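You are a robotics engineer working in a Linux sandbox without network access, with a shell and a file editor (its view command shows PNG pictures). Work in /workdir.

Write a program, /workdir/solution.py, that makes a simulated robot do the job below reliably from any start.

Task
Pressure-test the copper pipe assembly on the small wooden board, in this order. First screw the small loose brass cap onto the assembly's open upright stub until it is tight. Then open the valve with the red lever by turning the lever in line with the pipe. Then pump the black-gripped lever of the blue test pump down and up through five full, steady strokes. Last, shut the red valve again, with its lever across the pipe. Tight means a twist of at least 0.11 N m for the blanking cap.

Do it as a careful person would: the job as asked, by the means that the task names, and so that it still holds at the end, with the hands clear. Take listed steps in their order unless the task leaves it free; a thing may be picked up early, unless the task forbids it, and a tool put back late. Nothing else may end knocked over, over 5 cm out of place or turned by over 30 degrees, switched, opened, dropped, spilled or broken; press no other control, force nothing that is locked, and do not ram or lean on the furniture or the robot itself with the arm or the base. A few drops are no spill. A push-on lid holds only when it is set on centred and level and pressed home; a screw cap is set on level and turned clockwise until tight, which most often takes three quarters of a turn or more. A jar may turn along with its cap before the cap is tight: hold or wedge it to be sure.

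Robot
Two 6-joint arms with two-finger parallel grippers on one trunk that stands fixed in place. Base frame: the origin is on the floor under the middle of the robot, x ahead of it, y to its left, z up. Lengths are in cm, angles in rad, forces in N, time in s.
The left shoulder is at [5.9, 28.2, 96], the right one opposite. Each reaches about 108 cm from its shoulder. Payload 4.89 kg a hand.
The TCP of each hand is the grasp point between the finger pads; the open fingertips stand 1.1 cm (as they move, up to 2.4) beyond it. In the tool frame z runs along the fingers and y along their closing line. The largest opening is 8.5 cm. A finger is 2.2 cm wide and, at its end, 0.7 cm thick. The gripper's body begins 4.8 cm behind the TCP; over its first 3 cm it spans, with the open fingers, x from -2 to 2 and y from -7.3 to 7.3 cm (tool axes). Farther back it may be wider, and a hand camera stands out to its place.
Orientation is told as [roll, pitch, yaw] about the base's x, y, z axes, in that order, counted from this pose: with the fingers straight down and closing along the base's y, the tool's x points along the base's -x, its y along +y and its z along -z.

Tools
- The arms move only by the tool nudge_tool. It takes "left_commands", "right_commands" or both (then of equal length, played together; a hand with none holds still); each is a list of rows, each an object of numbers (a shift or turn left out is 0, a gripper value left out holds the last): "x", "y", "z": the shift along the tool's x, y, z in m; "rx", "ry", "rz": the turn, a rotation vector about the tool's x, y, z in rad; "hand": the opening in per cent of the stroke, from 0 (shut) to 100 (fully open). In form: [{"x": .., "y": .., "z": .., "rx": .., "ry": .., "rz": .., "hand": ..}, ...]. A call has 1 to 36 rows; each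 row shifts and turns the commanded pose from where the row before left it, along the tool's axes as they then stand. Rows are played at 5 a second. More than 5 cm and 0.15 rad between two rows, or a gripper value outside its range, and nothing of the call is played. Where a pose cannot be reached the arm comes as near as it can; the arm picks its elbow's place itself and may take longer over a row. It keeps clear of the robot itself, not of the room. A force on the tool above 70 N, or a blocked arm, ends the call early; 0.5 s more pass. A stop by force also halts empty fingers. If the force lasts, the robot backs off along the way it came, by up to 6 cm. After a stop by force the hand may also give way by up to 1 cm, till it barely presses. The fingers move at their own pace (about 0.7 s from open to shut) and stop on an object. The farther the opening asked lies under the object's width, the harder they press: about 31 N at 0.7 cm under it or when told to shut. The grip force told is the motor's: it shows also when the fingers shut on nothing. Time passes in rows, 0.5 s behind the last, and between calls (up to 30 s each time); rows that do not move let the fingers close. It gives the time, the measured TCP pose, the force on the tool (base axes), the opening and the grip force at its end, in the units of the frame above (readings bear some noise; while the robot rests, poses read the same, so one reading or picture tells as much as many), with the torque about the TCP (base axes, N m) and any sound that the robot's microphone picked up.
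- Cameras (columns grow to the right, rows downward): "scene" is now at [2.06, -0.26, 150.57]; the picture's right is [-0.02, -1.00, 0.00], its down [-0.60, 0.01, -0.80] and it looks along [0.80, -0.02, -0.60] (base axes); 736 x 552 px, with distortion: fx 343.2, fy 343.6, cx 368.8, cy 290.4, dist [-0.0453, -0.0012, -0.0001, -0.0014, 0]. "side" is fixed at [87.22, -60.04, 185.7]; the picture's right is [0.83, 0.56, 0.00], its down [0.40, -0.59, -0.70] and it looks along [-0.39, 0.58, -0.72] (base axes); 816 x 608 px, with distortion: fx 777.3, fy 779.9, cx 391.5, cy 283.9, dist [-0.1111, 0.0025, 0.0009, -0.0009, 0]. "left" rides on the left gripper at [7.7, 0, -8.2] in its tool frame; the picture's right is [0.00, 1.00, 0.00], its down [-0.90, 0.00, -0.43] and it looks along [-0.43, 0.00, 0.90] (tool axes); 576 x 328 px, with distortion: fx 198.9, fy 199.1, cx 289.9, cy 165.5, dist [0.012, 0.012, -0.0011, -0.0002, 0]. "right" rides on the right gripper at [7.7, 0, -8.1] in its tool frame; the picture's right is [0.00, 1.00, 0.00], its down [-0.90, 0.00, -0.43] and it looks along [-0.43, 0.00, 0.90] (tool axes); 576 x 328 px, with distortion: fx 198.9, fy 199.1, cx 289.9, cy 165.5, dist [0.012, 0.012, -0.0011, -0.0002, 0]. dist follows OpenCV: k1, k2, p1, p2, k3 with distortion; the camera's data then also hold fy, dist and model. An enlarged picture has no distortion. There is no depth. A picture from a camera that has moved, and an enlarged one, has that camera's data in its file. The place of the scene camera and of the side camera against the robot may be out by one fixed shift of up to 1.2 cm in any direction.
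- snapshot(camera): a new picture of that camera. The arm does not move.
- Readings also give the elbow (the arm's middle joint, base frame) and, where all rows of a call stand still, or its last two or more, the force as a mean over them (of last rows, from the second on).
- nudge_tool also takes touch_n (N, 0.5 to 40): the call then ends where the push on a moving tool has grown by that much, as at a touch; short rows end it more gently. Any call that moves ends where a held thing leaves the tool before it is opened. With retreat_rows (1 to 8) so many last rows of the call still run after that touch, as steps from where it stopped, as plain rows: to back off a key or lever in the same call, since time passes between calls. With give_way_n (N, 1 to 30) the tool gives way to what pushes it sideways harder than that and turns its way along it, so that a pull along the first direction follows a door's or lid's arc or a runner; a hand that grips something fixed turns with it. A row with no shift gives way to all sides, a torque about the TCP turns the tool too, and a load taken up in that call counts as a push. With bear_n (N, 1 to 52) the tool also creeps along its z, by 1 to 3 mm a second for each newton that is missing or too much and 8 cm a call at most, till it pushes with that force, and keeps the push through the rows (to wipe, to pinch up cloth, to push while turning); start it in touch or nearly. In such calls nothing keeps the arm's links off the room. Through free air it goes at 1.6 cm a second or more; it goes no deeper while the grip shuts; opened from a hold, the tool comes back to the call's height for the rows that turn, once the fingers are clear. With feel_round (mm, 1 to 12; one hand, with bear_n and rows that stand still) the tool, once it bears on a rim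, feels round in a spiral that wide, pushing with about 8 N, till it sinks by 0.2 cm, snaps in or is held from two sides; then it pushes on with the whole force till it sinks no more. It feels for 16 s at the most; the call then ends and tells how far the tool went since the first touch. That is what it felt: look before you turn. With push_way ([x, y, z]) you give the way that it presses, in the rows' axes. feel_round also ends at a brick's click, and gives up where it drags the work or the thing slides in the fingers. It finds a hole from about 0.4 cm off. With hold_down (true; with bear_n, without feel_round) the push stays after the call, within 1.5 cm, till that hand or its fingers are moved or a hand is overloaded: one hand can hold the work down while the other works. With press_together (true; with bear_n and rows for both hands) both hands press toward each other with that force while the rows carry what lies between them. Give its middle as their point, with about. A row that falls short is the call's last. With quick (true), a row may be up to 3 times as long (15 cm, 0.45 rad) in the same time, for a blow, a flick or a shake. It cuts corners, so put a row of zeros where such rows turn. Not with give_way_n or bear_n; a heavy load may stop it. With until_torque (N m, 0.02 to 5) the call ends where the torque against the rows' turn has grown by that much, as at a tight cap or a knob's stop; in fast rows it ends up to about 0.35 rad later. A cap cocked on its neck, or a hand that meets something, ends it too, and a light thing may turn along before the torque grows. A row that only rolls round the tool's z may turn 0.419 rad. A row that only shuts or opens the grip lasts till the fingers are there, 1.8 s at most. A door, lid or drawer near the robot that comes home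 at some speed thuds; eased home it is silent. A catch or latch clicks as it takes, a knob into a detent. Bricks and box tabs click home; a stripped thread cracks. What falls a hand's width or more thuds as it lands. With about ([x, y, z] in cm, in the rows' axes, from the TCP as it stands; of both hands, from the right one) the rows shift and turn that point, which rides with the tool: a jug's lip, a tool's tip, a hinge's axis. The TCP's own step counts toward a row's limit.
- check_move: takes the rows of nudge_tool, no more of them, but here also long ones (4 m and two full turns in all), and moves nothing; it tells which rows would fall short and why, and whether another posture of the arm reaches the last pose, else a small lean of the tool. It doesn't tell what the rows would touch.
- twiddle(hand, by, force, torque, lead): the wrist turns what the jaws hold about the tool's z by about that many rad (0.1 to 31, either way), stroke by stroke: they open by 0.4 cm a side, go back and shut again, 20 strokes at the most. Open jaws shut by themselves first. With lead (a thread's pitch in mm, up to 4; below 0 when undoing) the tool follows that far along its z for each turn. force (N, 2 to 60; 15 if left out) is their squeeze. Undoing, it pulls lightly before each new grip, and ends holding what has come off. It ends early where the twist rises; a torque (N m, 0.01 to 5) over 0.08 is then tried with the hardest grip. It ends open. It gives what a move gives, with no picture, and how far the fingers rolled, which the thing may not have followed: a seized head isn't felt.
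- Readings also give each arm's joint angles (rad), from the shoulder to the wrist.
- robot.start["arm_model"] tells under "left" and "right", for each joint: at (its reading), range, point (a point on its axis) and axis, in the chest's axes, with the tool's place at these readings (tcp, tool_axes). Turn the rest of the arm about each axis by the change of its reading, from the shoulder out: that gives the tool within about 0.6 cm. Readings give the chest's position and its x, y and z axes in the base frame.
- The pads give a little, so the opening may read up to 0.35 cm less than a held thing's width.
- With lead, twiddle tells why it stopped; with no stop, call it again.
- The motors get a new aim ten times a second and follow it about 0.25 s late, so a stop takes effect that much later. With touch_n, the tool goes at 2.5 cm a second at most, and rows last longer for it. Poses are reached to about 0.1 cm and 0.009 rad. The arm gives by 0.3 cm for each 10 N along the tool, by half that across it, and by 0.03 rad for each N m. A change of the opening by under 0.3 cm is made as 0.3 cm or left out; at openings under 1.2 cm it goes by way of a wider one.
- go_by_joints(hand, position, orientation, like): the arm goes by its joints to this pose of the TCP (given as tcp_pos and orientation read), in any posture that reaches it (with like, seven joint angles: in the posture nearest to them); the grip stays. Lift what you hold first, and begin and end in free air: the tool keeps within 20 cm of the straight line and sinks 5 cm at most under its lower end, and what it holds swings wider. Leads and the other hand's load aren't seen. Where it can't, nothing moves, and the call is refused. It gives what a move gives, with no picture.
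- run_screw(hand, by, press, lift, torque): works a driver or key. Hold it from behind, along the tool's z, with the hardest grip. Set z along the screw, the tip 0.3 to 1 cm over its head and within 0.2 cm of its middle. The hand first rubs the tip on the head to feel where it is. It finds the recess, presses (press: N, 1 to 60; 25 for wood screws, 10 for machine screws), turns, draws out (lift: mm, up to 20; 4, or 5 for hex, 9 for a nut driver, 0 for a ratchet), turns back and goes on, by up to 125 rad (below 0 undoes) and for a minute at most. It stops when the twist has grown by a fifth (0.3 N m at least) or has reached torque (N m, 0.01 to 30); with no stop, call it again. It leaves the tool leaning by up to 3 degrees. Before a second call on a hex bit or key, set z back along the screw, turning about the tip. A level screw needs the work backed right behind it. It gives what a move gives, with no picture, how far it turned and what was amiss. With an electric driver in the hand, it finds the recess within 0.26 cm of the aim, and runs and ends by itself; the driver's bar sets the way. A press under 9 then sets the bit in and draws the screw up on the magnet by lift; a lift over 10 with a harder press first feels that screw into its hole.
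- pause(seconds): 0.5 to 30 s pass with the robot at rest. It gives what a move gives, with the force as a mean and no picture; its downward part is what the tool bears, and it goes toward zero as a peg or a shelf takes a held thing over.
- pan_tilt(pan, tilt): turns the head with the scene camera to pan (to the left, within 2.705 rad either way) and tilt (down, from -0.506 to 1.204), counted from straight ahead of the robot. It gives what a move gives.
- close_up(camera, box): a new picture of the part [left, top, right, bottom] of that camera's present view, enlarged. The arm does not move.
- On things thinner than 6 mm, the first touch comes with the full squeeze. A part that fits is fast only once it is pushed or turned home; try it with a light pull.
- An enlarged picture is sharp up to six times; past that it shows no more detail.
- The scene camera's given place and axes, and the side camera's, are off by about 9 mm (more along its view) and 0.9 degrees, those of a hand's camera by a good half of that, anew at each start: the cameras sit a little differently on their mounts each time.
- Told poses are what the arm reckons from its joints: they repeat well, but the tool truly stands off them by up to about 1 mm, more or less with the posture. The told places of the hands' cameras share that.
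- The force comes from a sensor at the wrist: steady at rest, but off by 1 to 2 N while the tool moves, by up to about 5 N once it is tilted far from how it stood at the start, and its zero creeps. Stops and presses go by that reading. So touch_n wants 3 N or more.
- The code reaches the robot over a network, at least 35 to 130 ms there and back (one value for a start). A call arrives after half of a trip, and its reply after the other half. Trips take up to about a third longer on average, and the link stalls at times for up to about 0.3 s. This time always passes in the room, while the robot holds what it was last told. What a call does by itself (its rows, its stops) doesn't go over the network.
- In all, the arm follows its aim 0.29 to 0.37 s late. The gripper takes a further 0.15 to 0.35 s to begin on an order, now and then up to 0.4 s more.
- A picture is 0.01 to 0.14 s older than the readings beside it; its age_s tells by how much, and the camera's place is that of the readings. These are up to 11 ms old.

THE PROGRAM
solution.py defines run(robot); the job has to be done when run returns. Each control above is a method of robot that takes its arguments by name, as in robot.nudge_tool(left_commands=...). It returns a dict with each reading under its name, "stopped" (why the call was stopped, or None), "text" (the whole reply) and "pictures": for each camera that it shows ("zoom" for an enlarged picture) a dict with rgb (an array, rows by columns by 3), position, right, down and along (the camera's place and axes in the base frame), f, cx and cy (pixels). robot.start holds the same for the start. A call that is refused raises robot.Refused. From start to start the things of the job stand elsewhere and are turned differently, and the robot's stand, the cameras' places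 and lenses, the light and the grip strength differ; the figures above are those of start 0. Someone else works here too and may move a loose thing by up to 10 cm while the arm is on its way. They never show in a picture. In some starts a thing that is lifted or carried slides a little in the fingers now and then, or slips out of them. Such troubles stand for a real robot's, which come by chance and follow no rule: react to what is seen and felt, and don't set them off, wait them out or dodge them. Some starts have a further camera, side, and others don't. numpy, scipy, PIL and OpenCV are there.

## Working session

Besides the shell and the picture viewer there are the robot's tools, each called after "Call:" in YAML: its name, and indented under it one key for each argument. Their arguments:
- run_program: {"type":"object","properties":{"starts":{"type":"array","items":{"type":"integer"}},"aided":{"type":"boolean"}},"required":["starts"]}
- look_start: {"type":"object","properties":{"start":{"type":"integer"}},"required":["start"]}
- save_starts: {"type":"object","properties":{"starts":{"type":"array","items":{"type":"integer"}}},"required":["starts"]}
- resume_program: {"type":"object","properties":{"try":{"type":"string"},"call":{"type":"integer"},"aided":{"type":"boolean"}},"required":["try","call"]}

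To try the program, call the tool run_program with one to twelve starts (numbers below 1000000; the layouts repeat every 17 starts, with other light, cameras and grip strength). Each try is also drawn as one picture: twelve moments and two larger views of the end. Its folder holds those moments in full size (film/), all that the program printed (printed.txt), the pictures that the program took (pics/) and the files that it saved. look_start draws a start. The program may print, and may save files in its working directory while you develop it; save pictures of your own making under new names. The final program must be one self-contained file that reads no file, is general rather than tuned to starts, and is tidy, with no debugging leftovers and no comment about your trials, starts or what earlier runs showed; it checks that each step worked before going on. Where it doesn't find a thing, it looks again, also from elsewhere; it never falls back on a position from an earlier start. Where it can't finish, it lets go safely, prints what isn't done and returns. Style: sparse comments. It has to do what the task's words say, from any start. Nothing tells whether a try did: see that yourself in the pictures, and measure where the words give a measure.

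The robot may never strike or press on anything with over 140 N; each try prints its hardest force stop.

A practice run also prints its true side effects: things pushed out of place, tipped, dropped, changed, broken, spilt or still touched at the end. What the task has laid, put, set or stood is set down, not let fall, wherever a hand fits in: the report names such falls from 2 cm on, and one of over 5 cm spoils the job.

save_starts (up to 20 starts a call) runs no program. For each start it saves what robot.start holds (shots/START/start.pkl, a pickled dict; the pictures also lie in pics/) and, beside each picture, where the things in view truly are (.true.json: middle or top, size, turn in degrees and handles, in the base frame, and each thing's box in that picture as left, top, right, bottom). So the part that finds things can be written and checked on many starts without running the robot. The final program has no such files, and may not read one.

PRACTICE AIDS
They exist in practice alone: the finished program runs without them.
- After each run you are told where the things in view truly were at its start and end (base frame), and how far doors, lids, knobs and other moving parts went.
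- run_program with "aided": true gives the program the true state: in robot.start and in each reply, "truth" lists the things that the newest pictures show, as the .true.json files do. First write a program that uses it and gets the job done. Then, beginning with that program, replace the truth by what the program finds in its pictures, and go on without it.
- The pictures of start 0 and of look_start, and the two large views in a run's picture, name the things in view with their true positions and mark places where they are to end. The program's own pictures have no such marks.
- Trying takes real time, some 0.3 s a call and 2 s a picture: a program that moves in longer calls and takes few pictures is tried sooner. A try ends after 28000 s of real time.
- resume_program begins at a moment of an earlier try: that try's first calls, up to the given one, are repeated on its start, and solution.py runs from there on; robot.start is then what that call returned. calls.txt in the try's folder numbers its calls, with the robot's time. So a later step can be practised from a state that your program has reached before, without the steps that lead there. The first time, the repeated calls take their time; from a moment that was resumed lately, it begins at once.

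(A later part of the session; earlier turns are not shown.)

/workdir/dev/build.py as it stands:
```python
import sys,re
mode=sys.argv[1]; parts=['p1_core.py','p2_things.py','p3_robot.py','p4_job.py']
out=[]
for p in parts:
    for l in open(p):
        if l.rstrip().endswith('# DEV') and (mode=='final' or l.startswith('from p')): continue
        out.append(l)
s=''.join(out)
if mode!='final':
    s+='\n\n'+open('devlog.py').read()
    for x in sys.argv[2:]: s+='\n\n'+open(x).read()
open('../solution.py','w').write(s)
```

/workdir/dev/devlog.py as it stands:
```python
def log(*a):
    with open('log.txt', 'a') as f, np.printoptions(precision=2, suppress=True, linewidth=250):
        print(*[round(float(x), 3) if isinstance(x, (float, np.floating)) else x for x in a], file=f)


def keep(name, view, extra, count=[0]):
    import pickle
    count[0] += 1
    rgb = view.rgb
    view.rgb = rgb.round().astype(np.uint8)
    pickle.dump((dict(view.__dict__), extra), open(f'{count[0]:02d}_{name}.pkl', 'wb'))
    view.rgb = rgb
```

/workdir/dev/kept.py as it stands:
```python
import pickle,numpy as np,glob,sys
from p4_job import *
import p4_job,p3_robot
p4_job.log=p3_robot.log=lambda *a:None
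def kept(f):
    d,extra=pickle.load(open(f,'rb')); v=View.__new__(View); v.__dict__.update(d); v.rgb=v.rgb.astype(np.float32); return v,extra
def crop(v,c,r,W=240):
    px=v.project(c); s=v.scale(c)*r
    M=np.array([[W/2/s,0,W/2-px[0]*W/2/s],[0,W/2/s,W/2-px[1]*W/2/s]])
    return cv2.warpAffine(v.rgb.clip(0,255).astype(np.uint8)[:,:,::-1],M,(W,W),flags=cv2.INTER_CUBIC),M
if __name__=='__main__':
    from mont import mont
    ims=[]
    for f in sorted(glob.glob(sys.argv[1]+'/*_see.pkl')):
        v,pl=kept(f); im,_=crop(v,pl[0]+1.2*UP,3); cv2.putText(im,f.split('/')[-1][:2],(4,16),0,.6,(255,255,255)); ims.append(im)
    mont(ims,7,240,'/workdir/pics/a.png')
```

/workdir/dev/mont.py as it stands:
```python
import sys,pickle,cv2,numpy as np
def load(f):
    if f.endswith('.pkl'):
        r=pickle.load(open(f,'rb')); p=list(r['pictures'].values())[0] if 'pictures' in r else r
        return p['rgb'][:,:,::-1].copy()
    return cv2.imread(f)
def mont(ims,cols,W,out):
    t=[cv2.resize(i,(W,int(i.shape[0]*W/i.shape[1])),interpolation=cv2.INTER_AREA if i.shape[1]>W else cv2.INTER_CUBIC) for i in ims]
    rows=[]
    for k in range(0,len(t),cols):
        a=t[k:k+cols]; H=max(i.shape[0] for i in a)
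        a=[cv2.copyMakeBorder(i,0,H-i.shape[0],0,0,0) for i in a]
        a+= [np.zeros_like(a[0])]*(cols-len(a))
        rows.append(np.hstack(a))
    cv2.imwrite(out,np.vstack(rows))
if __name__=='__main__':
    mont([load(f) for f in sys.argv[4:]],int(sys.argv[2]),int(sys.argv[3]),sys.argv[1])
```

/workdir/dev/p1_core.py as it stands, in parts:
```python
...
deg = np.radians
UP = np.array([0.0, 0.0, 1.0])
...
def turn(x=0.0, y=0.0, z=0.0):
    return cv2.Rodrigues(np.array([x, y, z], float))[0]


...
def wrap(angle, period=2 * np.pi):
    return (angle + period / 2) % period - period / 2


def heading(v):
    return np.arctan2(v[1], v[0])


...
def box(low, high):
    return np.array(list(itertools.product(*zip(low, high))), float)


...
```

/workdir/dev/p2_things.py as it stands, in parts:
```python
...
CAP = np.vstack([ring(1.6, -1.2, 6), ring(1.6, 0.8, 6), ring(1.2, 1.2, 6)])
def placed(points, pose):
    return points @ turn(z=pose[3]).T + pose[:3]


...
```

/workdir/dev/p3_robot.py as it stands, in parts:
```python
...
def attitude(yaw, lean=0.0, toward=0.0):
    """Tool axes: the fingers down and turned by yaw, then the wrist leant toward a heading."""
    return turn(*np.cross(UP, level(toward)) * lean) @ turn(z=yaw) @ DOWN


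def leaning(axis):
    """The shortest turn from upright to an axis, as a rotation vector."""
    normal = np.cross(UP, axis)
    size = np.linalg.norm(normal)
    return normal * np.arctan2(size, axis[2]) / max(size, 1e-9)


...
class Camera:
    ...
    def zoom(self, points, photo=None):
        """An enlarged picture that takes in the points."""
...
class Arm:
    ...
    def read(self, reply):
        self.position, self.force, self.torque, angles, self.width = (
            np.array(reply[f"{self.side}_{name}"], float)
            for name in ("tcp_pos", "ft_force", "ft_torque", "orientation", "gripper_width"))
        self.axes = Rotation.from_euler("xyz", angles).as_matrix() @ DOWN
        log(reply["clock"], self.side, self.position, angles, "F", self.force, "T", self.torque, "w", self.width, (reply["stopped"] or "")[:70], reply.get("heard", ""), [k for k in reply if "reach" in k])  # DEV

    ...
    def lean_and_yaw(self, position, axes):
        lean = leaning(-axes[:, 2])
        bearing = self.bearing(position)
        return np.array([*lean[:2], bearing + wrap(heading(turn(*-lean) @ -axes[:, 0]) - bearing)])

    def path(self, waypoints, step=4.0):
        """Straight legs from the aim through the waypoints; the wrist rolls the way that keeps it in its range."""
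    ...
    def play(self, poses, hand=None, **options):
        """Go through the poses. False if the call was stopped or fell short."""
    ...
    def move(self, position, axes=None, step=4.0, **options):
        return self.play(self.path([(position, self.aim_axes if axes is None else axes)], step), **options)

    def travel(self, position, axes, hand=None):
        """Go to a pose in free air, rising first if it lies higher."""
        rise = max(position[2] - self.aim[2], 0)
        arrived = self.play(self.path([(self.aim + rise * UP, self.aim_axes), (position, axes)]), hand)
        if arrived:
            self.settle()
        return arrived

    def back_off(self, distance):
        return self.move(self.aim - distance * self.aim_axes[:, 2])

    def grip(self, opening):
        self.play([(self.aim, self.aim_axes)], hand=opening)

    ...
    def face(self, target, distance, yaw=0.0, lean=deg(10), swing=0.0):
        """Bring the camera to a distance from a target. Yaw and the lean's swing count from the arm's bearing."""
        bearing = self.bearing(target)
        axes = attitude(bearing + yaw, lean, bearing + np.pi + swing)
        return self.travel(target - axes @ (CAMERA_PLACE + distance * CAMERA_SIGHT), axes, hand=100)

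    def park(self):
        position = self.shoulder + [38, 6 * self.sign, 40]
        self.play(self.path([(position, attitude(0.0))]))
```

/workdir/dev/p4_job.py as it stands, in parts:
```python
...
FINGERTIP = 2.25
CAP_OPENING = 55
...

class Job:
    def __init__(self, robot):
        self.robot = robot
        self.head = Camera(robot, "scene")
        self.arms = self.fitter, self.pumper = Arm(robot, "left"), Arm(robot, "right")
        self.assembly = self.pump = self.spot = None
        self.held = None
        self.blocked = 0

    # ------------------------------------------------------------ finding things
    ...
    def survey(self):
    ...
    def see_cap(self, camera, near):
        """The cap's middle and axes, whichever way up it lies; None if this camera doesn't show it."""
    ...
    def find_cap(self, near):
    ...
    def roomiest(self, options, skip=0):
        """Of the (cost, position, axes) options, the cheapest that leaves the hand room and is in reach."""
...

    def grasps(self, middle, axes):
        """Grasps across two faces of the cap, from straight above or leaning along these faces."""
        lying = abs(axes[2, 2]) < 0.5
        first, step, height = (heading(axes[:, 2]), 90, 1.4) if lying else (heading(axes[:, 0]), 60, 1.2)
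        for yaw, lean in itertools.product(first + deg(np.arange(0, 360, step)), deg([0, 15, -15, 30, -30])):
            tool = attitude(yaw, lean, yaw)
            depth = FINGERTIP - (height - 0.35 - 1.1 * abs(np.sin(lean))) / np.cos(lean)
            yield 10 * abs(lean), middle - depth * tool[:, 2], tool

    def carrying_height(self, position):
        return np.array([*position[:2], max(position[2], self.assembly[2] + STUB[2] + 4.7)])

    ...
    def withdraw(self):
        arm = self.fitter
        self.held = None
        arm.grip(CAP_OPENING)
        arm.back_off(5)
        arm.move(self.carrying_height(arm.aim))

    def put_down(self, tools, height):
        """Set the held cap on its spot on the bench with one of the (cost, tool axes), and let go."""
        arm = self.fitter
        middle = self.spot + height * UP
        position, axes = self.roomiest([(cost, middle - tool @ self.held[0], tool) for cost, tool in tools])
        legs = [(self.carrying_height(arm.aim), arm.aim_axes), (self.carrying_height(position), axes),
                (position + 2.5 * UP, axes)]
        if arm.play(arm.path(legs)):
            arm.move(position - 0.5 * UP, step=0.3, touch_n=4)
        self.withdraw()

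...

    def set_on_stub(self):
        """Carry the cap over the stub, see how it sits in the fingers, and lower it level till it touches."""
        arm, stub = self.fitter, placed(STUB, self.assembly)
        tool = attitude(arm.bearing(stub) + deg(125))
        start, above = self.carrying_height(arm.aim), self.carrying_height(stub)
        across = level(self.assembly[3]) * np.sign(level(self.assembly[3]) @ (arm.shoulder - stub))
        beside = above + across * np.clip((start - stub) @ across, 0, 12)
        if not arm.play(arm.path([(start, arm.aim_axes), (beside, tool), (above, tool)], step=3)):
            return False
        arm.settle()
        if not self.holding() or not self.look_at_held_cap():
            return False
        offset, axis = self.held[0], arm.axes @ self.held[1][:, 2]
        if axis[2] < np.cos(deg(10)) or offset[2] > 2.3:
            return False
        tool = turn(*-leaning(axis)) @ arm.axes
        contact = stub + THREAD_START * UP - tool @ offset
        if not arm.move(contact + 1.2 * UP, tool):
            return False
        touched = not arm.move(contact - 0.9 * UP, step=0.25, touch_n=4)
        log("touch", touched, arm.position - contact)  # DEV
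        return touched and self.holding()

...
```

View /workdir/pics/a.png

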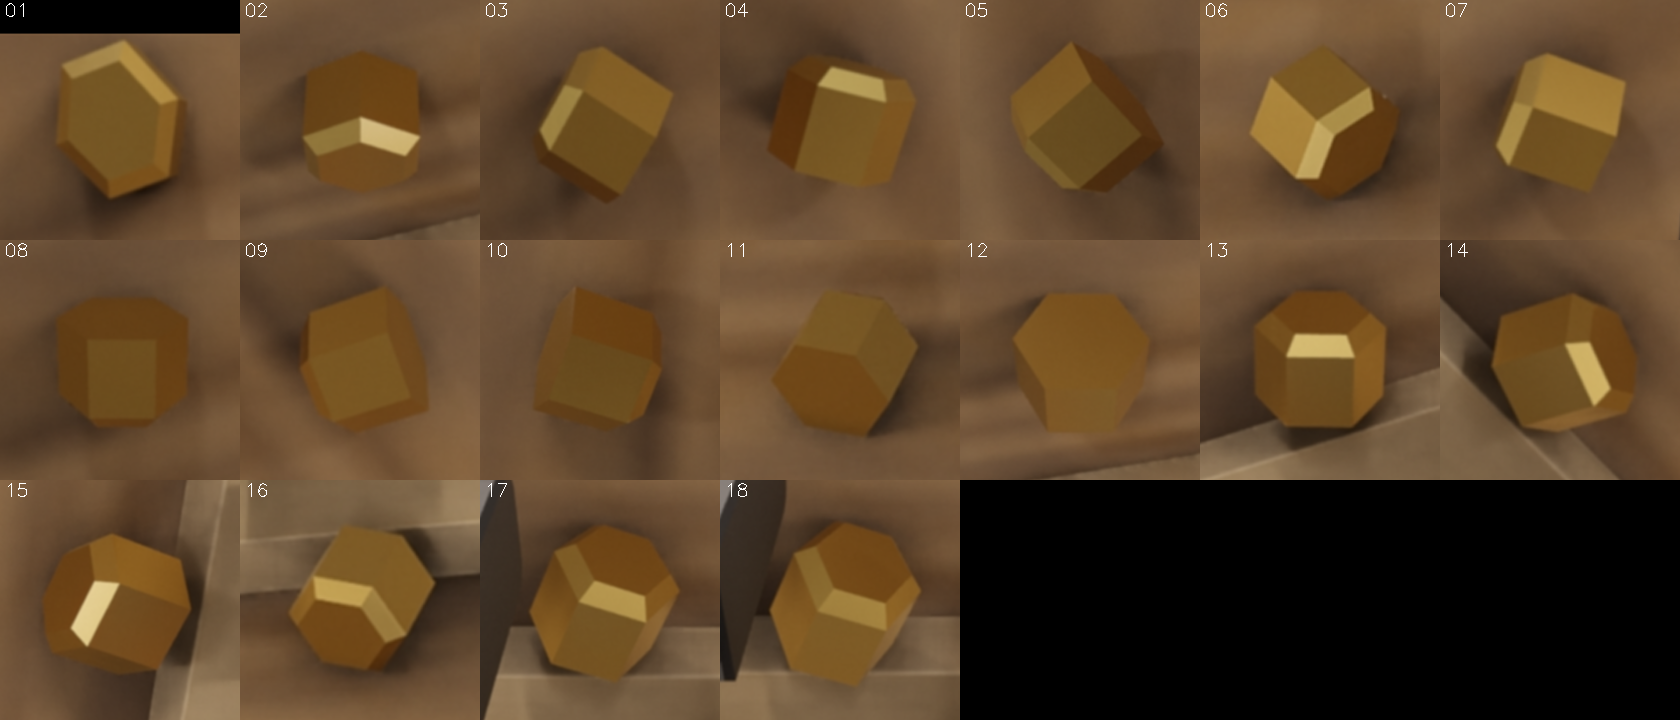

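```bash
cd /workdir; grep -n "" runs/012_start3/calls.txt | sed -n 28,52p | cut -c1-160; cd dev; cat > stage2.py <<'E'
def run(robot):
    job = Job(robot); arm = job.fitter
    def truth(tag):
        r = robot.snapshot(camera='left')
        t = [t for t in r.get('truth', []) if t['name'] == 'blanking cap']
        if t: log(tag, t[0]['centre'], t[0]['yaw'], t[0]['tilt'], 'rel', (t[0]['centre'] - arm.position) @ arm.axes)
        return t[0] if t else None
    t = [t for t in robot.start['truth'] if t['name'] == 'blanking cap'][0]
    c = np.array(t['centre'])
    for off in ([-0.25, 0, 1.6], [-0.25, 0, 1.85]):
        tool = attitude(deg(-30), deg(30), deg(150))
        arm.travel(c - tool @ off - 10 * tool[:, 2], tool, hand=55)
        arm.move(c - tool @ off, step=.5, touch_n=6); truth('down')
        arm.grip(0); truth('grip')
        keep('g', arm.camera.zoom(c + box((-3, -3, -3), (3, 3, 3))), c)
        for d in (.5, .5, 1, 2, 4, 4):
            if not arm.move(arm.aim + d * UP): break
            truth('up')
        if arm.width > 2:
            arm.move(c - tool @ off + 1.5 * UP); arm.move(c - tool @ off - .5 * UP, step=.3, touch_n=4)
        arm.grip(55); arm.back_off(8); t = truth('end'); c = np.array(t['centre'])
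        if t['tilt'] > 5: break
E
python build.py dev stage2.py
```

```text
28:28 30.6 s snapshot
29:29 30.7 s close_up
30:30 33.5 s nudge_tool
31:31 34.5 s pause
32:32 35.6 s nudge_tool
33:33 35.7 s snapshot
34:34 35.7 s close_up
35:35 36.1 s snapshot
36:36 39.2 s nudge_tool
37:37 41.3 s nudge_tool
38:38 41.4 s check_move
39:39 43.0 s nudge_tool
40:40 44.1 s pause
41:41 45.5 s nudge_tool
42:42 46.6 s nudge_tool
43:43 47.5 s nudge_tool
44:44 49.4 s nudge_tool
45:45 50.4 s pause
46:46 50.5 s snapshot
47:47 50.5 s close_up
48:48 50.9 s snapshot
49:49 53.8 s nudge_tool
50:50 54.8 s pause
51:51 54.9 s snapshot
52:52 54.9 s close_up
```

Call:
run_program:
  starts: [3,5]
  aided: true

```text
start 3: the program ran to its end; ended at 46 s after 52 calls; force stops 0; side effects: none; picture: runs/013_start3/film.png
truly, at the start (base frame, cm): test manifold middle [79.0, 6.5, 95.5], turned -90.0 degrees; test line valve middle [76.7, -2.0, 98.1], turned to 0.0 degrees (shut 0.0, open 90.0); test pump lever middle [76.3, -35.0, 121.9], turned to -0.0 degrees (shut 0.0, open 30.0); pipe bender lever middle [70.6, 38.1, 96.7], turned to 0.0 degrees (shut 0.0, open 130.0); release valve middle [75.0, 5.6, 98.1], turned to 0.0 degrees (shut 0.0, open 90.0); blanking cap middle [66.0, 5.0, 91.2], turned 180.0 degrees
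truly, at the end (base frame, cm): test manifold middle [79.0, 6.5, 95.5], turned -90.0 degrees; test line valve middle [76.7, -2.0, 98.1], turned to 0.0 degrees (shut 0.0, open 90.0); test pump lever middle [76.3, -35.0, 121.9], turned to -0.0 degrees (shut 0.0, open 30.0); blanking cap middle [66.1, 5.0, 91.2], turned 180.0 degrees; release valve middle [75.0, 5.6, 98.1], turned to 0.0 degrees (shut 0.0, open 90.0); pipe bender lever middle [70.6, 38.1, 96.7], turned to 0.0 degrees (shut 0.0, open 130.0); spanners drawer middle [76.9, -1.0, 70.7], slid to 0.0 (shut 0.0, open 36.0)
truly, parts that move: test line valve turns from 0 (shut) to 90 (open) degrees: 0 at the start, 0 to 0 on the way, 0 at the end; test pump lever turns from 0 (shut) to 30 (open) degrees: -0 at the start, -0 to -0 on the way, -0 at the end; pipe bender lever turns from 0 (shut) to 130 (open) degrees: 0 at the start, 0 to 0 on the way, 0 at the end; release valve turns from 0 (shut) to 90 (open) degrees: 0 at the start, 0 to 0 on the way, 0 at the end; spanners drawer slides from 0 (shut) to 360 (open) mm: 0 at the start, 0 to 0 on the way, 0 at the end

start 5: the program crashed; ended at 0 s after 0 calls; force stops 0; side effects: none; picture: runs/013_start5/film.png
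truly, at the start (base frame, cm): test manifold middle [74.0, 11.5, 95.5], turned -90.0 degrees; test line valve middle [71.7, 3.0, 98.1], turned to 0.0 degrees (shut 0.0, open 90.0); test pump lever middle [71.3, -30.0, 121.9], turned to -0.0 degrees (shut 0.0, open 30.0)
truly, at the end (base frame, cm): test manifold middle [74.0, 11.5, 95.5], turned -90.0 degrees; test line valve middle [71.7, 3.0, 98.1], turned to 0.0 degrees (shut 0.0, open 90.0); test pump lever middle [71.3, -30.0, 121.9], turned to -0.0 degrees (shut 0.0, open 30.0)
truly, parts that move: test line valve turns from 0 (shut) to 90 (open) degrees: 0 at the start, 0 to 0 on the way, 0 at the end; test pump lever turns from 0 (shut) to 30 (open) degrees: -0 at the start, -0 to -0 on the way, -0 at the end
Traceback (most recent call last):
  File "solution.py", line 1060, in run
    t = [t for t in robot.start['truth'] if t['name'] == 'blanking cap'][0]
        ~~~~~~~~~~~~~~~~~~~~~~~~~~~~~~~~~~~~~~~~~~~~~~~~~~~~~~~~~~~~~~~~^^^
IndexError: list index out of range
```

```bash
cd /workdir; cut -c1-180 runs/013_start3/log.txt; cd dev; python - <<'E'
from kept import *
from mont import mont
ims=[crop(*kept(f),3,400)[0] for f in sorted(glob.glob('../runs/013_start3/*_g.pkl'))]
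ims+=[cv2.imread('../shots/5/pics/000_scene.png')]
mont(ims,3,500,'/workdir/pics/a.png')
E
```

```text
0.0 left [ 51.25  28.18 122.95] [0. 0. 0.] F [0. 0. 0.] T [0. 0. 0.] w 8.51   []
0.0 right [ 34.19 -18.28 147.61] [ 0.  0. -0.] F [0. 0. 0.] T [0. 0. 0.] w 8.51   []
3.2 left [ 60.8    8.03 101.13] [ 0.   -0.52 -0.53] F [0.3 0.6 0.5] T [-0.07  0.04 -0.08] w 4.71   []
4.2 left [ 60.79   8.04 101.11] [ 0.   -0.53 -0.53] F [0.3 0.2 0.3] T [-0.04  0.02 -0.05] w 4.71   []
8.9 left [65.16  5.53 92.52] [ 0.   -0.53 -0.53] F [0.6 0.1 0.1] T [-0.03  0.07 -0.04] w 4.71   []
down [66.0, 5.0, 91.2] 180.0 0 rel [-0.2  -0.04  1.64]
11.1 left [65.09  5.5  92.61] [ 0.   -0.53 -0.53] F [0.1 0.1 3. ] T [-0.08  0.07 -0.05] w 2.76   []
grip [66.0, 5.0, 91.2] 180.0 0 rel [-0.18  0.02  1.74]
12.2 left [65.1   5.51 92.92] [ 0.   -0.53 -0.53] F [-0.1  0.2 -0.9] T [-0.06 -0.07 -0.05] w 2.76   []
up [66.0, 5.0, 91.5] 180.0 0 rel [-0.18  0.01  1.75]
13.1 left [65.11  5.5  93.4 ] [ 0.   -0.53 -0.53] F [ 0.2  0.  -1.2] T [-0.07 -0.04 -0.05] w 2.76   []
up [66.0, 5.0, 92.0] 180.0 0 rel [-0.18  0.01  1.72]
14.0 left [65.12  5.5  94.47] [ 0.   -0.53 -0.53] F [ 0.5  0.5 -0.8] T [-0.1   0.02 -0.08] w 2.76   []
up [66.0, 5.0, 93.1] 180.0 0 rel [-0.19  0.01  1.69]
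14.9 left [65.14  5.5  96.5 ] [ 0.   -0.52 -0.53] F [ 0.6  0.1 -0.8] T [-0.03  0.04 -0.04] w 2.76   []
up [66.0, 5.0, 95.1] 180.0 0 rel [-0.16 -0.    1.71]
15.9 left [ 65.16   5.52 100.43] [-0.   -0.52 -0.53] F [ 0.3  0.6 -0.4] T [-0.1   0.01 -0.07] w 2.76   []
up [66.0, 5.0, 99.0] 180.0 0 rel [-0.15 -0.03  1.73]
16.8 left [ 65.11   5.5  104.47] [-0.   -0.52 -0.53] F [ 1.1  0.2 -0.4] T [-0.03  0.11 -0.11] w 2.76   []
up [66.0, 5.0, 103.1] 180.0 0 rel [-0.21  0.02  1.7 ]
18.1 left [65.16  5.52 93.95] [-0.   -0.52 -0.53] F [0.5 0.1 0.2] T [ 0.    0.1  -0.05] w 2.76   []
20.2 left [65.2   5.49 92.62] [-0.   -0.52 -0.53] F [ 0.2 -0.3  1.4] T [ 0.03  0.02 -0.01] w 2.76 stopped in row 7 (left hand): the force on the tool changed by as much  []
21.2 left [65.2   5.49 92.62] [-0.   -0.52 -0.53] F [0.4 0.3 0.4] T [-0.06 -0.01 -0.05] w 2.76   []
22.5 left [65.2   5.49 92.63] [-0.   -0.52 -0.53] F [ 0.5 -0.1  0.3] T [-0.01  0.07 -0.04] w 4.67   []
23.6 left [61.7   7.57 99.5 ] [-0.   -0.52 -0.53] F [ 0.6  0.2 -0.7] T [-0.06  0.02 -0.06] w 4.67   []
end [66.1, 5.0, 91.2] 180.0 0 rel [-0.26 -0.01  9.74]
24.7 left [ 60.7    8.06 101.32] [-0.   -0.52 -0.53] F [0.6 0.1 0.1] T [ 0.    0.06 -0.05] w 4.67   []
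25.8 left [ 60.7    8.06 101.32] [-0.   -0.52 -0.53] F [0.8 0.3 0.1] T [-0.02  0.07 -0.05] w 4.67   []
30.6 left [65.11  5.57 92.66] [-0.   -0.52 -0.53] F [0.3 0.6 0.6] T [-0.07  0.05 -0.08] w 4.67   []
down [66.1, 5.0, 91.2] 180.0 0 rel [-0.26  0.01  1.84]
32.8 left [65.1   5.59 92.64] [ 0.   -0.52 -0.53] F [0.4 0.8 1.6] T [-0.06 -0.02 -0.05] w 2.76   []
grip [66.1, 5.0, 91.2] 180.0 0 rel [-0.29 -0.01  1.83]
34.1 left [65.06  5.58 93.03] [-0.   -0.52 -0.53] F [ 0.3  0.1 -0.6] T [-0.01 -0.01 -0.04] w 2.76   []
up [66.1, 5.0, 91.6] 180.0 0 rel [-0.32  0.02  1.83]
35.0 left [65.1   5.56 93.59] [-0.   -0.52 -0.53] F [ 0.   0.1 -0.6] T [-0.03 -0.03 -0.03] w 2.76   []
up [66.1, 5.0, 92.2] 180.0 0 rel [-0.3   0.02  1.78]
36.1 left [65.09  5.56 94.61] [-0.   -0.52 -0.53] F [ 0.5  0.1 -0.8] T [-0.05  0.   -0.04] w 2.76   []
up [66.1, 5.0, 93.2] 180.0 0 rel [-0.3   0.02  1.8 ]
37.0 left [65.09  5.56 96.57] [-0.   -0.52 -0.53] F [ 0.8  0.  -0.7] T [-0.04  0.05 -0.07] w 2.76   []
up [66.1, 5.0, 95.1] 180.0 0 rel [-0.27  0.02  1.85]
38.0 left [ 65.01   5.56 100.57] [-0.   -0.52 -0.53] F [ 0.7  0.3 -0.8] T [-0.06  0.03 -0.05] w 2.76   []
up [66.0, 5.0, 99.2] 180.0 0 rel [-0.31  0.01  1.75]
38.9 left [ 65.02   5.57 104.59] [-0.   -0.52 -0.53] F [ 0.5  0.3 -0.7] T [-0.06  0.02 -0.07] w 2.76   []
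up [66.0, 5.0, 103.0] 180.0 1 rel [-0.19 -0.    1.94]
40.2 left [65.05  5.63 94.14] [-0.   -0.52 -0.53] F [-0.1  0.3  0. ] T [-0.05  0.   -0.03] w 2.76   []
42.2 left [65.11  5.62 92.84] [ 0.   -0.53 -0.53] F [0.5 0.4 0.9] T [-0.05  0.01 -0.05] w 2.76 stopped in row 7 (left hand): the force on the tool changed by as much  []
43.2 left [65.11  5.62 92.84] [ 0.   -0.53 -0.53] F [0.9 0.1 0.5] T [-0.02  0.06 -0.04] w 2.76   []
44.5 left [65.11  5.62 92.85] [ 0.   -0.53 -0.53] F [0.6 0.5 0.2] T [-0.06  0.04 -0.06] w 4.67   []
45.5 left [61.63  7.61 99.78] [ 0.   -0.53 -0.53] F [ 0.7  0.5 -0.7] T [-0.09  0.03 -0.08] w 4.67   []
end [66.1, 5.0, 91.2] 180.0 0 rel [-0.14 -0.02 10.02]
```

View /workdir/pics/a.png

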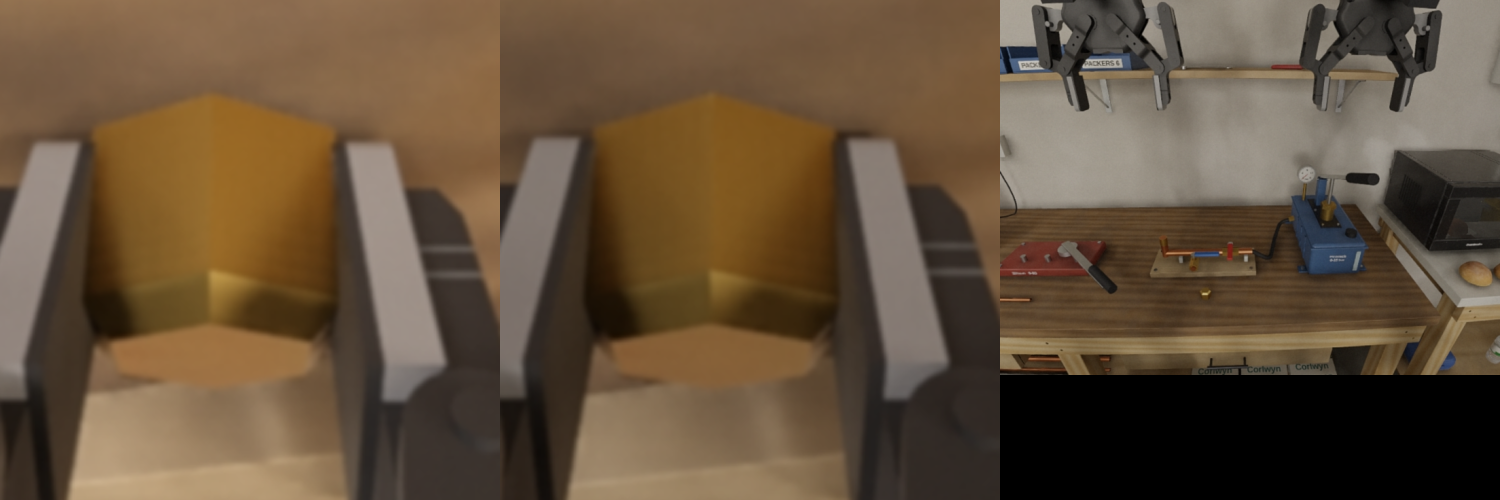

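```bash
cd /workdir/dev; python - <<'E'
s=open('p4_job.py').read()
a=s.index('    def grasps('); b=s.index('    def carrying_height')
s=s[:a]+'''    def grasps(self, middle, axes):
        """Grasps across two faces of the cap, from straight above or leaning along these faces."""
        first, step = (heading(axes[:, 2]), 90) if lying(axes) else (heading(axes[:, 0]), 60)
        for yaw, lean in itertools.product(first + deg(np.arange(0, 360, step)), deg([0, 15, -15, 30, -30])):
            yield (10 * abs(lean), *grasp(middle, axes, yaw, lean))

'''+s[b:]
s=s.replace('''class Job:
''','''def lying(axes):
    return abs(axes[2, 2]) < 0.7


def grasp(middle, axes, yaw, lean):
    """The hand round a resting cap, as deep as the fingertips can go."""
    tool = attitude(yaw, lean, yaw)
    room = (1.4 if lying(axes) else 1.2) - 0.25 - 1.1 * abs(np.sin(lean))
    return middle - (FINGERTIP - room / np.cos(lean)) * tool[:, 2], tool


class Job:
''')
a=s.index('    def put_down('); b=s.index('    def set_on_stub')
s=s[:a]+'''    def put_down(self, tools):
        """Set the held cap on its spot on the bench with one of the (cost, tool axes), and let go."""
        arm = self.fitter
        offset, axes = self.held
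        options = [(cost, self.spot - tool @ offset - (CAP @ (tool @ axes)[2]).min() * UP, tool) for cost, tool in tools]
        position, tool = self.roomiest(options)
        start, end = arm.aim + 3.5 * UP, position + 3.5 * UP
        if np.linalg.norm(start - end) > 6:
            start, end = self.carrying_height(start), self.carrying_height(end)
        upright = [attitude(arm.lean_and_yaw(*pose)[2]) for pose in ((start, arm.aim_axes), (end, tool))]
        legs = [(start, arm.aim_axes), (start, upright[0]), (end, upright[1]), (end, tool), (position + 1.5 * UP, tool)]
        if arm.play(arm.path(legs, step=1.5)):
            arm.move(position - 0.5 * UP, step=0.3, touch_n=4)
        self.withdraw()

    def set_aside(self):
        """Put the held cap down the same way up; one on its side with the closed end toward the robot."""
        arm = self.fitter
        axes = arm.aim_axes @ self.held[1]
        spins = deg(np.arange(-180, 180, 20))
        if lying(axes):
            wanted = arm.bearing(self.spot) + np.pi - heading(axes[:, 2])
            self.put_down([(3 * abs(spin), turn(z=wanted + spin) @ arm.aim_axes) for spin in spins])
        else:
            tool = turn(*-leaning(axes[:, 2] * np.sign(axes[2, 2]))) @ arm.aim_axes
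            self.put_down([(abs(spin), turn(z=spin) @ tool) for spin in spins])

    def tipping_grasp(self, middle, axes):
        """The grasp from which tip_over brings the closed end a quarter turn up; None if the cap lies badly for it."""
        bearing = self.fitter.bearing(middle)
        off = wrap(heading(-axes[:, 2]) - bearing) if lying(axes) else wrap(heading(axes[:, 0]) - bearing, deg(60))
        if abs(off) > deg(35) or np.linalg.norm(middle - self.spot) > 4:
            return None
        return grasp(middle, axes, bearing + off, -deg(25))

    def tip_over(self):
        yaws = self.fitter.bearing(self.spot) + deg([135, -135])
        self.put_down([(0, attitude(yaw, deg(52), yaw)) for yaw in yaws])

'''+s[b:]
s=s.replace("(beside, tool), (above, tool)], step=3)","(beside, tool), (above, tool)], step=2)")
open('p4_job.py','w').write(s)
E
cat > stage.py <<'E'
def run(robot):
    job = Job(robot); arm = job.fitter
    def truth(tag):
        r = robot.snapshot(camera='left')
        log(tag, [(t['centre'], t['yaw'], t['tilt']) for t in r.get('truth', []) if t['name'] == 'blanking cap'])
    job.survey()
    cap = job.find_cap(placed([0, 8, 0], job.assembly))
    job.spot = np.array([*cap[0][:2], job.assembly[2]])
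    def blind_take(cap, position, axes):
        arm.travel(job.carrying_height(position - 6 * axes[:, 2]), axes, hand=CAP_OPENING)
        arm.move(position - 6 * axes[:, 2]); job.see_cap(arm.camera, cap[0]); truth('hover')
        arm.move(position, step=.5, touch_n=8); arm.grip(0)
        job.held = (cap[0] - arm.position) @ arm.axes, arm.axes.T @ cap[1]
    def looks():
        arm.park(); job.see_cap(job.head, job.spot)
        for yaw, d in ((0, 34), (70, 26), (-70, 22)):
            arm.face(job.spot, d, deg(yaw)); c = job.see_cap(arm.camera, job.spot); truth('look')
        return c
    blind_take(cap, *job.tipping_grasp(*cap))
    job.tip_over()
    cap = looks()
    blind_take(cap, *job.roomiest(job.grasps(*cap)))
    spin = arm.bearing(job.spot) - heading(cap[1][:, 2])
    job.put_down([(3 * abs(e), turn(z=spin + e) @ arm.aim_axes) for e in deg(np.arange(-180, 180, 20))])
    cap = looks()
    blind_take(cap, *job.tipping_grasp(cap[0], turn(z=np.pi) @ cap[1]))
    job.tip_over()
    c = looks()
    for d in (6, 3):
        arm.travel(np.array([*c[0][:2], job.spot[2] + d + 2.6]), attitude(0), hand=55); job.see_cap(arm.camera, job.spot)
    arm.back_off(10); arm.park()
E
python build.py dev stage.py
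```

```text
(no output)
```

Call:
run_program:
  starts: [3,5,6]
  aided: true

```text
start 3: the program ran to its end; ended at 155 s after 137 calls; force stops 0; side effects: none; picture: runs/014_start3/film.png
truly, at the start (base frame, cm): test manifold middle [79.0, 6.5, 95.5], turned -90.0 degrees; test line valve middle [76.7, -2.0, 98.1], turned to 0.0 degrees (shut 0.0, open 90.0); test pump lever middle [76.3, -35.0, 121.9], turned to -0.0 degrees (shut 0.0, open 30.0); pipe bender lever middle [70.6, 38.1, 96.7], turned to 0.0 degrees (shut 0.0, open 130.0); release valve middle [75.0, 5.6, 98.1], turned to 0.0 degrees (shut 0.0, open 90.0); blanking cap middle [66.0, 5.0, 91.2], turned 180.0 degrees
truly, at the end (base frame, cm): test manifold middle [79.0, 6.5, 95.5], turned -90.0 degrees; test line valve middle [76.7, -2.0, 98.1], turned to 0.0 degrees (shut 0.0, open 90.0); test pump lever middle [76.3, -35.0, 121.9], turned to -0.0 degrees (shut 0.0, open 30.0)
truly, parts that move: test line valve turns from 0 (shut) to 90 (open) degrees: 0 at the start, 0 to 0 on the way, 0 at the end; test pump lever turns from 0 (shut) to 30 (open) degrees: -0 at the start, -0 to -0 on the way, -0 at the end; pipe bender lever turns from 0 (shut) to 130 (open) degrees: 0 at the start, 0 to 0 on the way, 0 at the end; release valve turns from 0 (shut) to 90 (open) degrees: 0 at the start, 0 to 0 on the way, 0 at the end; spanners drawer slides from 0 (shut) to 360 (open) mm: 0 at the start, 0 to 0 on the way, 0 at the end

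start 5: the program crashed; ended at 125 s after 96 calls; force stops 0; side effects: test cap tipped; picture: runs/014_start5/film.png
truly, at the start (base frame, cm): test manifold middle [74.0, 11.5, 95.5], turned -90.0 degrees; test line valve middle [71.7, 3.0, 98.1], turned to 0.0 degrees (shut 0.0, open 90.0); test pump lever middle [71.3, -30.0, 121.9], turned to -0.0 degrees (shut 0.0, open 30.0)
truly, at the end (base frame, cm): test manifold middle [74.0, 11.5, 95.5], turned -90.0 degrees; test line valve middle [71.7, 3.0, 98.1], turned to 0.0 degrees (shut 0.0, open 90.0); test pump lever middle [71.3, -30.0, 121.9], turned to -0.0 degrees (shut 0.0, open 30.0); blanking cap middle [60.9, 10.2, 91.4], turned -28.0 degrees; release valve middle [70.0, 10.6, 98.1], turned to 0.0 degrees (shut 0.0, open 90.0); spanners drawer middle [71.9, 4.0, 70.7], slid to 0.0 (shut 0.0, open 36.0); pipe bender lever middle [65.6, 43.1, 96.7], turned to 0.0 degrees (shut 0.0, open 130.0)
truly, parts that move: test line valve turns from 0 (shut) to 90 (open) degrees: 0 at the start, 0 to 0 on the way, 0 at the end; test pump lever turns from 0 (shut) to 30 (open) degrees: -0 at the start, -0 to -0 on the way, -0 at the end; release valve turns from 0 (shut) to 90 (open) degrees: 0 at the start, 0 to 0 on the way, 0 at the end; pipe bender lever turns from 0 (shut) to 130 (open) degrees: 0 at the start, 0 to 0 on the way, 0 at the end; spanners drawer slides from 0 (shut) to 360 (open) mm: 0 at the start, 0 to 0 on the way, 0 at the end
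Traceback (most recent call last):
  File "solution.py", line 1087, in run
    blind_take(cap, *job.tipping_grasp(cap[0], turn(z=np.pi) @ cap[1]))
    ~~~~~~~~~~^^^^^^^^^^^^^^^^^^^^^^^^^^^^^^^^^^^^^^^^^^^^^^^^^^^^^^^^^
TypeError: Value after * must be an iterable, not NoneType

start 6: the program crashed; ended at 121 s after 96 calls; force stops 0; side effects: test cap tipped; picture: runs/014_start6/film.png
truly, at the start (base frame, cm): test manifold middle [74.0, 11.5, 95.5], turned -90.0 degrees; test line valve middle [71.7, 3.0, 98.1], turned to 0.0 degrees (shut 0.0, open 90.0); test pump lever middle [71.3, -30.0, 121.9], turned to -0.0 degrees (shut 0.0, open 30.0)
truly, at the end (base frame, cm): test manifold middle [74.0, 11.5, 95.5], turned -90.0 degrees; test line valve middle [71.7, 3.0, 98.1], turned to 0.0 degrees (shut 0.0, open 90.0); test pump lever middle [71.3, -30.0, 121.9], turned to -0.0 degrees (shut 0.0, open 30.0); blanking cap middle [61.1, 10.0, 91.4], turned 62.0 degrees; release valve middle [70.0, 10.6, 98.1], turned to 0.0 degrees (shut 0.0, open 90.0); spanners drawer middle [71.9, 4.0, 70.7], slid to 0.0 (shut 0.0, open 36.0); pipe bender lever middle [65.6, 43.1, 96.7], turned to 0.0 degrees (shut 0.0, open 130.0)
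truly, parts that move: test line valve turns from 0 (shut) to 90 (open) degrees: 0 at the start, 0 to 0 on the way, 0 at the end; test pump lever turns from 0 (shut) to 30 (open) degrees: -0 at the start, -0 to -0 on the way, -0 at the end; release valve turns from 0 (shut) to 90 (open) degrees: 0 at the start, 0 to 0 on the way, 0 at the end; pipe bender lever turns from 0 (shut) to 130 (open) degrees: 0 at the start, 0 to 0 on the way, 0 at the end; spanners drawer slides from 0 (shut) to 360 (open) mm: 0 at the start, 0 to 0 on the way, 0 at the end
Traceback (most recent call last):
  File "solution.py", line 1087, in run
    blind_take(cap, *job.tipping_grasp(cap[0], turn(z=np.pi) @ cap[1]))
    ~~~~~~~~~~^^^^^^^^^^^^^^^^^^^^^^^^^^^^^^^^^^^^^^^^^^^^^^^^^^^^^^^^^
TypeError: Value after * must be an iterable, not NoneType
```

```bash
cd /workdir; for s in 3 5 6; do echo == $s; sed -n '20,$p' runs/014_start$s/log.txt | cut -c1-200 | grep -E "see|look|hover|expect|stopped|reach|thud|w 2|w 3" | sed 's/F \[.*\] w/w/' | cut -c1-140; done; cd dev; python kept.py ../runs/014_start3
```

```text
== 3
see left 0.888 [66.    4.91 91.26] [ 0. -0.  1.] 29.729 [array([0.89, 0.56, 0.85])]
see left 0.937 [65.97  4.87 91.28] [-0.  0.  1.] 29.444 [array([0.94, 0.49, 0.91])]
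hover [([66.0, 5.0, 91.2], 180.0, 0)]
40.8 left [65.33  5.29 92.79] [-0.   -0.44 -0.53] w 2.76   []
42.5 left [65.28  5.23 96.26] [ 0.   -0.24 -0.53] w 0.0 stopped in row 5 (left hand): the held thing left the tool; the comman  []
see scene 0.892 [62.79  3.92 91.18] [0. 0. 1.] 38.234 [array([0.89, 0.73, 0.86])]
see left 0.976 [65.67  4.72 91.11] [ 0. -0. -1.] 38.374 [array([0.94, 0.54, 0.98])]
look [([65.7, 4.8, 91.2], -171.0, 0)]
see left 0.948 [65.71  4.69 91.27] [-0. -0.  1.] -21.497 [array([0.95, 0.47, 0.89])]
look [([65.7, 4.8, 91.2], -171.0, 0)]
see left 0.953 [65.74  4.71 91.02] [ 0. -0. -1.] 38.69 [array([0.92, 0.39, 0.95])]
look [([65.7, 4.8, 91.2], -171.0, 0)]
see left 0.926 [65.69  4.69 90.98] [ 0. -0. -1.] 38.407 [array([0.91, 0.4 , 0.93])]
hover [([65.7, 4.8, 91.2], -171.0, 0)]
77.4 left [65.73  4.73 92.38] [ 0.   -0.   -0.37] w 2.76   []
79.8 left [65.95  4.92 94.06] [-0.   -0.   -0.34] w 2.76   []
81.8 left [65.99  4.89 92.52] [ 0.   -0.   -0.34] w 2.76 stopped in row 7 (left hand): the force on the tool changed by as much  []
82.9 left [65.99  4.89 92.52] [ 0.   -0.   -0.34] w 2.76   []
see scene 0.883 [62.97  4.01 91.18] [0. 0. 1.] 41.821 [array([0.88, 0.71, 0.85])]
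see left 0.995 [65.87  4.83 91.09] [ 0. -0. -1.] -19.52 [array([0.93, 0.45, 1.  ])]
look [([65.9, 4.9, 91.2], -169.0, 0)]
see left 0.965 [65.93  4.82 91.27] [-0. -0.  1.] 40.414 [array([0.97, 0.46, 0.9 ])]
look [([65.9, 4.9, 91.2], -169.0, 0)]
see left 0.95 [65.94  4.8  91.02] [ 0. -0. -1.] 40.719 [array([0.92, 0.44, 0.95])]
look [([65.9, 4.9, 91.2], -169.0, 0)]
see left 0.946 [65.91  4.79 91.29] [-0. -0.  1.] 40.533 [array([0.95, 0.57, 0.89])]
hover [([65.9, 4.9, 91.2], -169.0, 0)]
116.7 left [65.24  5.08 92.63] [-0.   -0.44 -0.34] w 2.76   []
118.6 left [65.2   5.06 96.06] [-0.   -0.07 -0.34] w 0.0 stopped in row 7 (left hand): the held thing left the tool; the comman  []
see scene 0.902 [62.89  3.96 91.19] [0. 0. 1.] -17.676 [array([0.9 , 0.7 , 0.85])]
see left 0.981 [65.8   4.78 91.11] [ 0. -0. -1.] 40.396 [array([0.92, 0.42, 0.98])]
look [([65.9, 4.8, 91.2], -170.0, 0)]
see left 0.963 [65.83  4.73 91.26] [-0. -0.  1.] -19.597 [array([0.96, 0.47, 0.91])]
look [([65.9, 4.8, 91.2], -170.0, 0)]
see left 0.96 [65.86  4.74 91.  ] [ 0. -0. -1.] 40.48 [array([0.93, 0.46, 0.96])]
look [([65.9, 4.8, 91.2], -170.0, 0)]
see left 0.968 [65.85  4.72 91.28] [-0. -0.  1.] -19.469 [array([0.97, 0.44, 0.97])]
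see left 0.971 [65.79  4.7  90.97] [ 0.  0. -1.] 40.429 [array([0.96, 0.65, 0.97])]
== 5
see left 0.989 [60.96 10.1  91.31] [-0.  0.  1.] 30.106 [array([0.99, 0.53, 0.97])]
see left 0.993 [60.94 10.11 91.33] [-0.  0.  1.] 29.835 [array([0.99, 0.5 , 0.96])]
hover [([61.0, 10.0, 91.2], 180.0, 0)]
43.1 left [60.36 10.42 92.91] [ 0.   -0.44 -0.52] w 2.75   []
50.4 left [59.64  9.47 94.41] [ 0.    0.91 -2.67] w 2.75   []
52.4 left [59.67  9.48 93.09] [ 0.    0.91 -2.67] w 2.75 stopped in row 7 (left hand): the force on the tool changed by as much  []
53.5 left [59.67  9.48 93.09] [ 0.    0.91 -2.67] w 2.75   []
see scene 0.912 [60.12 10.85 91.49] [-0.87 -0.49 -0.  ] -60.768 [array([0.51, 0.91, 0.49])]
see left 0.66 [60.7 11.  91.5] [0.87 0.49 0.  ] 119.517 [array([0.37, 0.66, 0.37])]
look [([60.4, 10.7, 91.4], 119.0, 90)]
see left 0.961 [60.3  10.79 91.5 ] [-0.87 -0.49 -0.  ] -60.851 [array([0.4 , 0.96, 0.41])]
look [([60.4, 10.7, 91.4], 119.0, 90)]
see left 0.895 [60.35 10.77 91.53] [-0.87 -0.49 -0.  ] -60.685 [array([0.34, 0.9 , 0.34])]
look [([60.4, 10.7, 91.4], 119.0, 90)]
see left 0.962 [60.33 10.8  91.51] [-0.87 -0.48 -0.  ] -61.005 [array([0.43, 0.96, 0.46])]
hover [([60.4, 10.7, 91.4], 119.0, 90)]
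91.2 left [60.35 10.75 92.6 ] [ 0.01 -0.    0.51] w 3.19   []
97.4 left [60.87 10.1  94.11] [-0.01  0.   -2.07] w 3.19   []
99.4 left [60.94 10.14 92.63] [-0.01  0.   -2.07] w 3.19 stopped in row 7 (left hand): the force on the tool changed by as much  []
100.5 left [60.95 10.14 92.64] [-0.01  0.   -2.07] w 3.19   []
see scene 0.979 [60.61 10.34 91.5 ] [0.47 0.88 0.  ] 152.045 [array([0.42, 0.98, 0.36])]
see left 0.861 [60.89 10.29 91.45] [0.47 0.88 0.  ] 152.194 [array([0.41, 0.86, 0.43])]
look [([60.9, 10.2, 91.4], -28.0, 90)]
see left 0.988 [60.79 10.29 91.49] [0.47 0.88 0.  ] 151.837 [array([0.36, 0.99, 0.43])]
look [([60.9, 10.2, 91.4], -28.0, 90)]
see left 0.941 [60.81 10.26 91.51] [ 0.47  0.88 -0.  ] 151.785 [array([0.39, 0.94, 0.37])]
look [([60.9, 10.2, 91.4], -28.0, 90)]
== 6
see left 0.863 [61.12  9.92 91.22] [-0.  0.  1.] 29.692 [array([0.86, 0.58, 0.76])]
see left 0.96 [61.06  9.9  91.24] [-0.  0.  1.] 29.471 [array([0.96, 0.46, 0.89])]
hover [([61.0, 10.0, 91.2], 180.0, 0)]
41.0 left [60.49 10.32 92.81] [ 0.   -0.44 -0.53] w 2.75   []
48.5 left [59.87  9.29 94.5 ] [-0.    0.91 -2.67] w 2.75   []
50.8 left [59.9   9.27 92.75] [ 0.    0.92 -2.67] w 2.75 stopped in row 7 (left hand): the force on the tool changed by as much  []
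51.8 left [59.9   9.28 92.77] [-0.    0.91 -2.68] w 2.75   []
see scene 0.92 [60.94  9.43 91.48] [-0.91 -0.42  0.  ] -65.341 [array([0.5 , 0.92, 0.48])]
see left 0.627 [61.66  9.2  91.43] [0.91 0.42 0.  ] 115.124 [array([0.37, 0.63, 0.42])]
look [([61.2, 9.1, 91.4], -155.0, 90)]
see left 0.968 [61.24  9.   91.42] [-0.91 -0.42 -0.  ] -64.881 [array([0.39, 0.97, 0.35])]
look [([61.2, 9.1, 91.4], -155.0, 90)]
see left 0.942 [61.28  9.   91.41] [-0.91 -0.42  0.  ] -65.168 [array([0.38, 0.94, 0.38])]
look [([61.2, 9.1, 91.4], -155.0, 90)]
see left 0.966 [61.26  9.   91.42] [-0.91 -0.42 -0.  ] -64.951 [array([0.48, 0.97, 0.47])]
hover [([61.2, 9.1, 91.4], -155.0, 90)]
88.5 left [61.26  8.99 92.57] [0.   0.   0.43] w 3.16   []
94.6 left [61.1   9.99 94.06] [-0.   -0.   -2.06] w 3.16   []
96.6 left [61.11 10.   92.56] [-0.   -0.   -2.06] w 3.16 stopped in row 7 (left hand): the force on the tool changed by as much  []
97.7 left [61.12 10.   92.56] [-0.   -0.   -2.06] w 3.16   []
see scene 0.9 [60.97 10.33 91.46] [ 0.48  0.88 -0.  ] 151.173 [array([0.37, 0.9 , 0.44])]
see left 0.671 [61.29  9.99 91.3 ] [0.44 0.9  0.  ] 153.986 [array([0.35, 0.67, 0.38])]
look [([61.1, 10.0, 91.4], 62.0, 90)]
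see left 0.908 [61.21  9.93 91.42] [0.47 0.88 0.  ] 151.687 [array([0.28, 0.91, 0.46])]
look [([61.1, 10.0, 91.4], 62.0, 90)]
see left 0.719 [61.24  9.91 91.44] [ 0.48  0.88 -0.  ] 151.47 [array([0.41, 0.72, 0.38])]
look [([61.1, 10.0, 91.4], 62.0, 90)]
```

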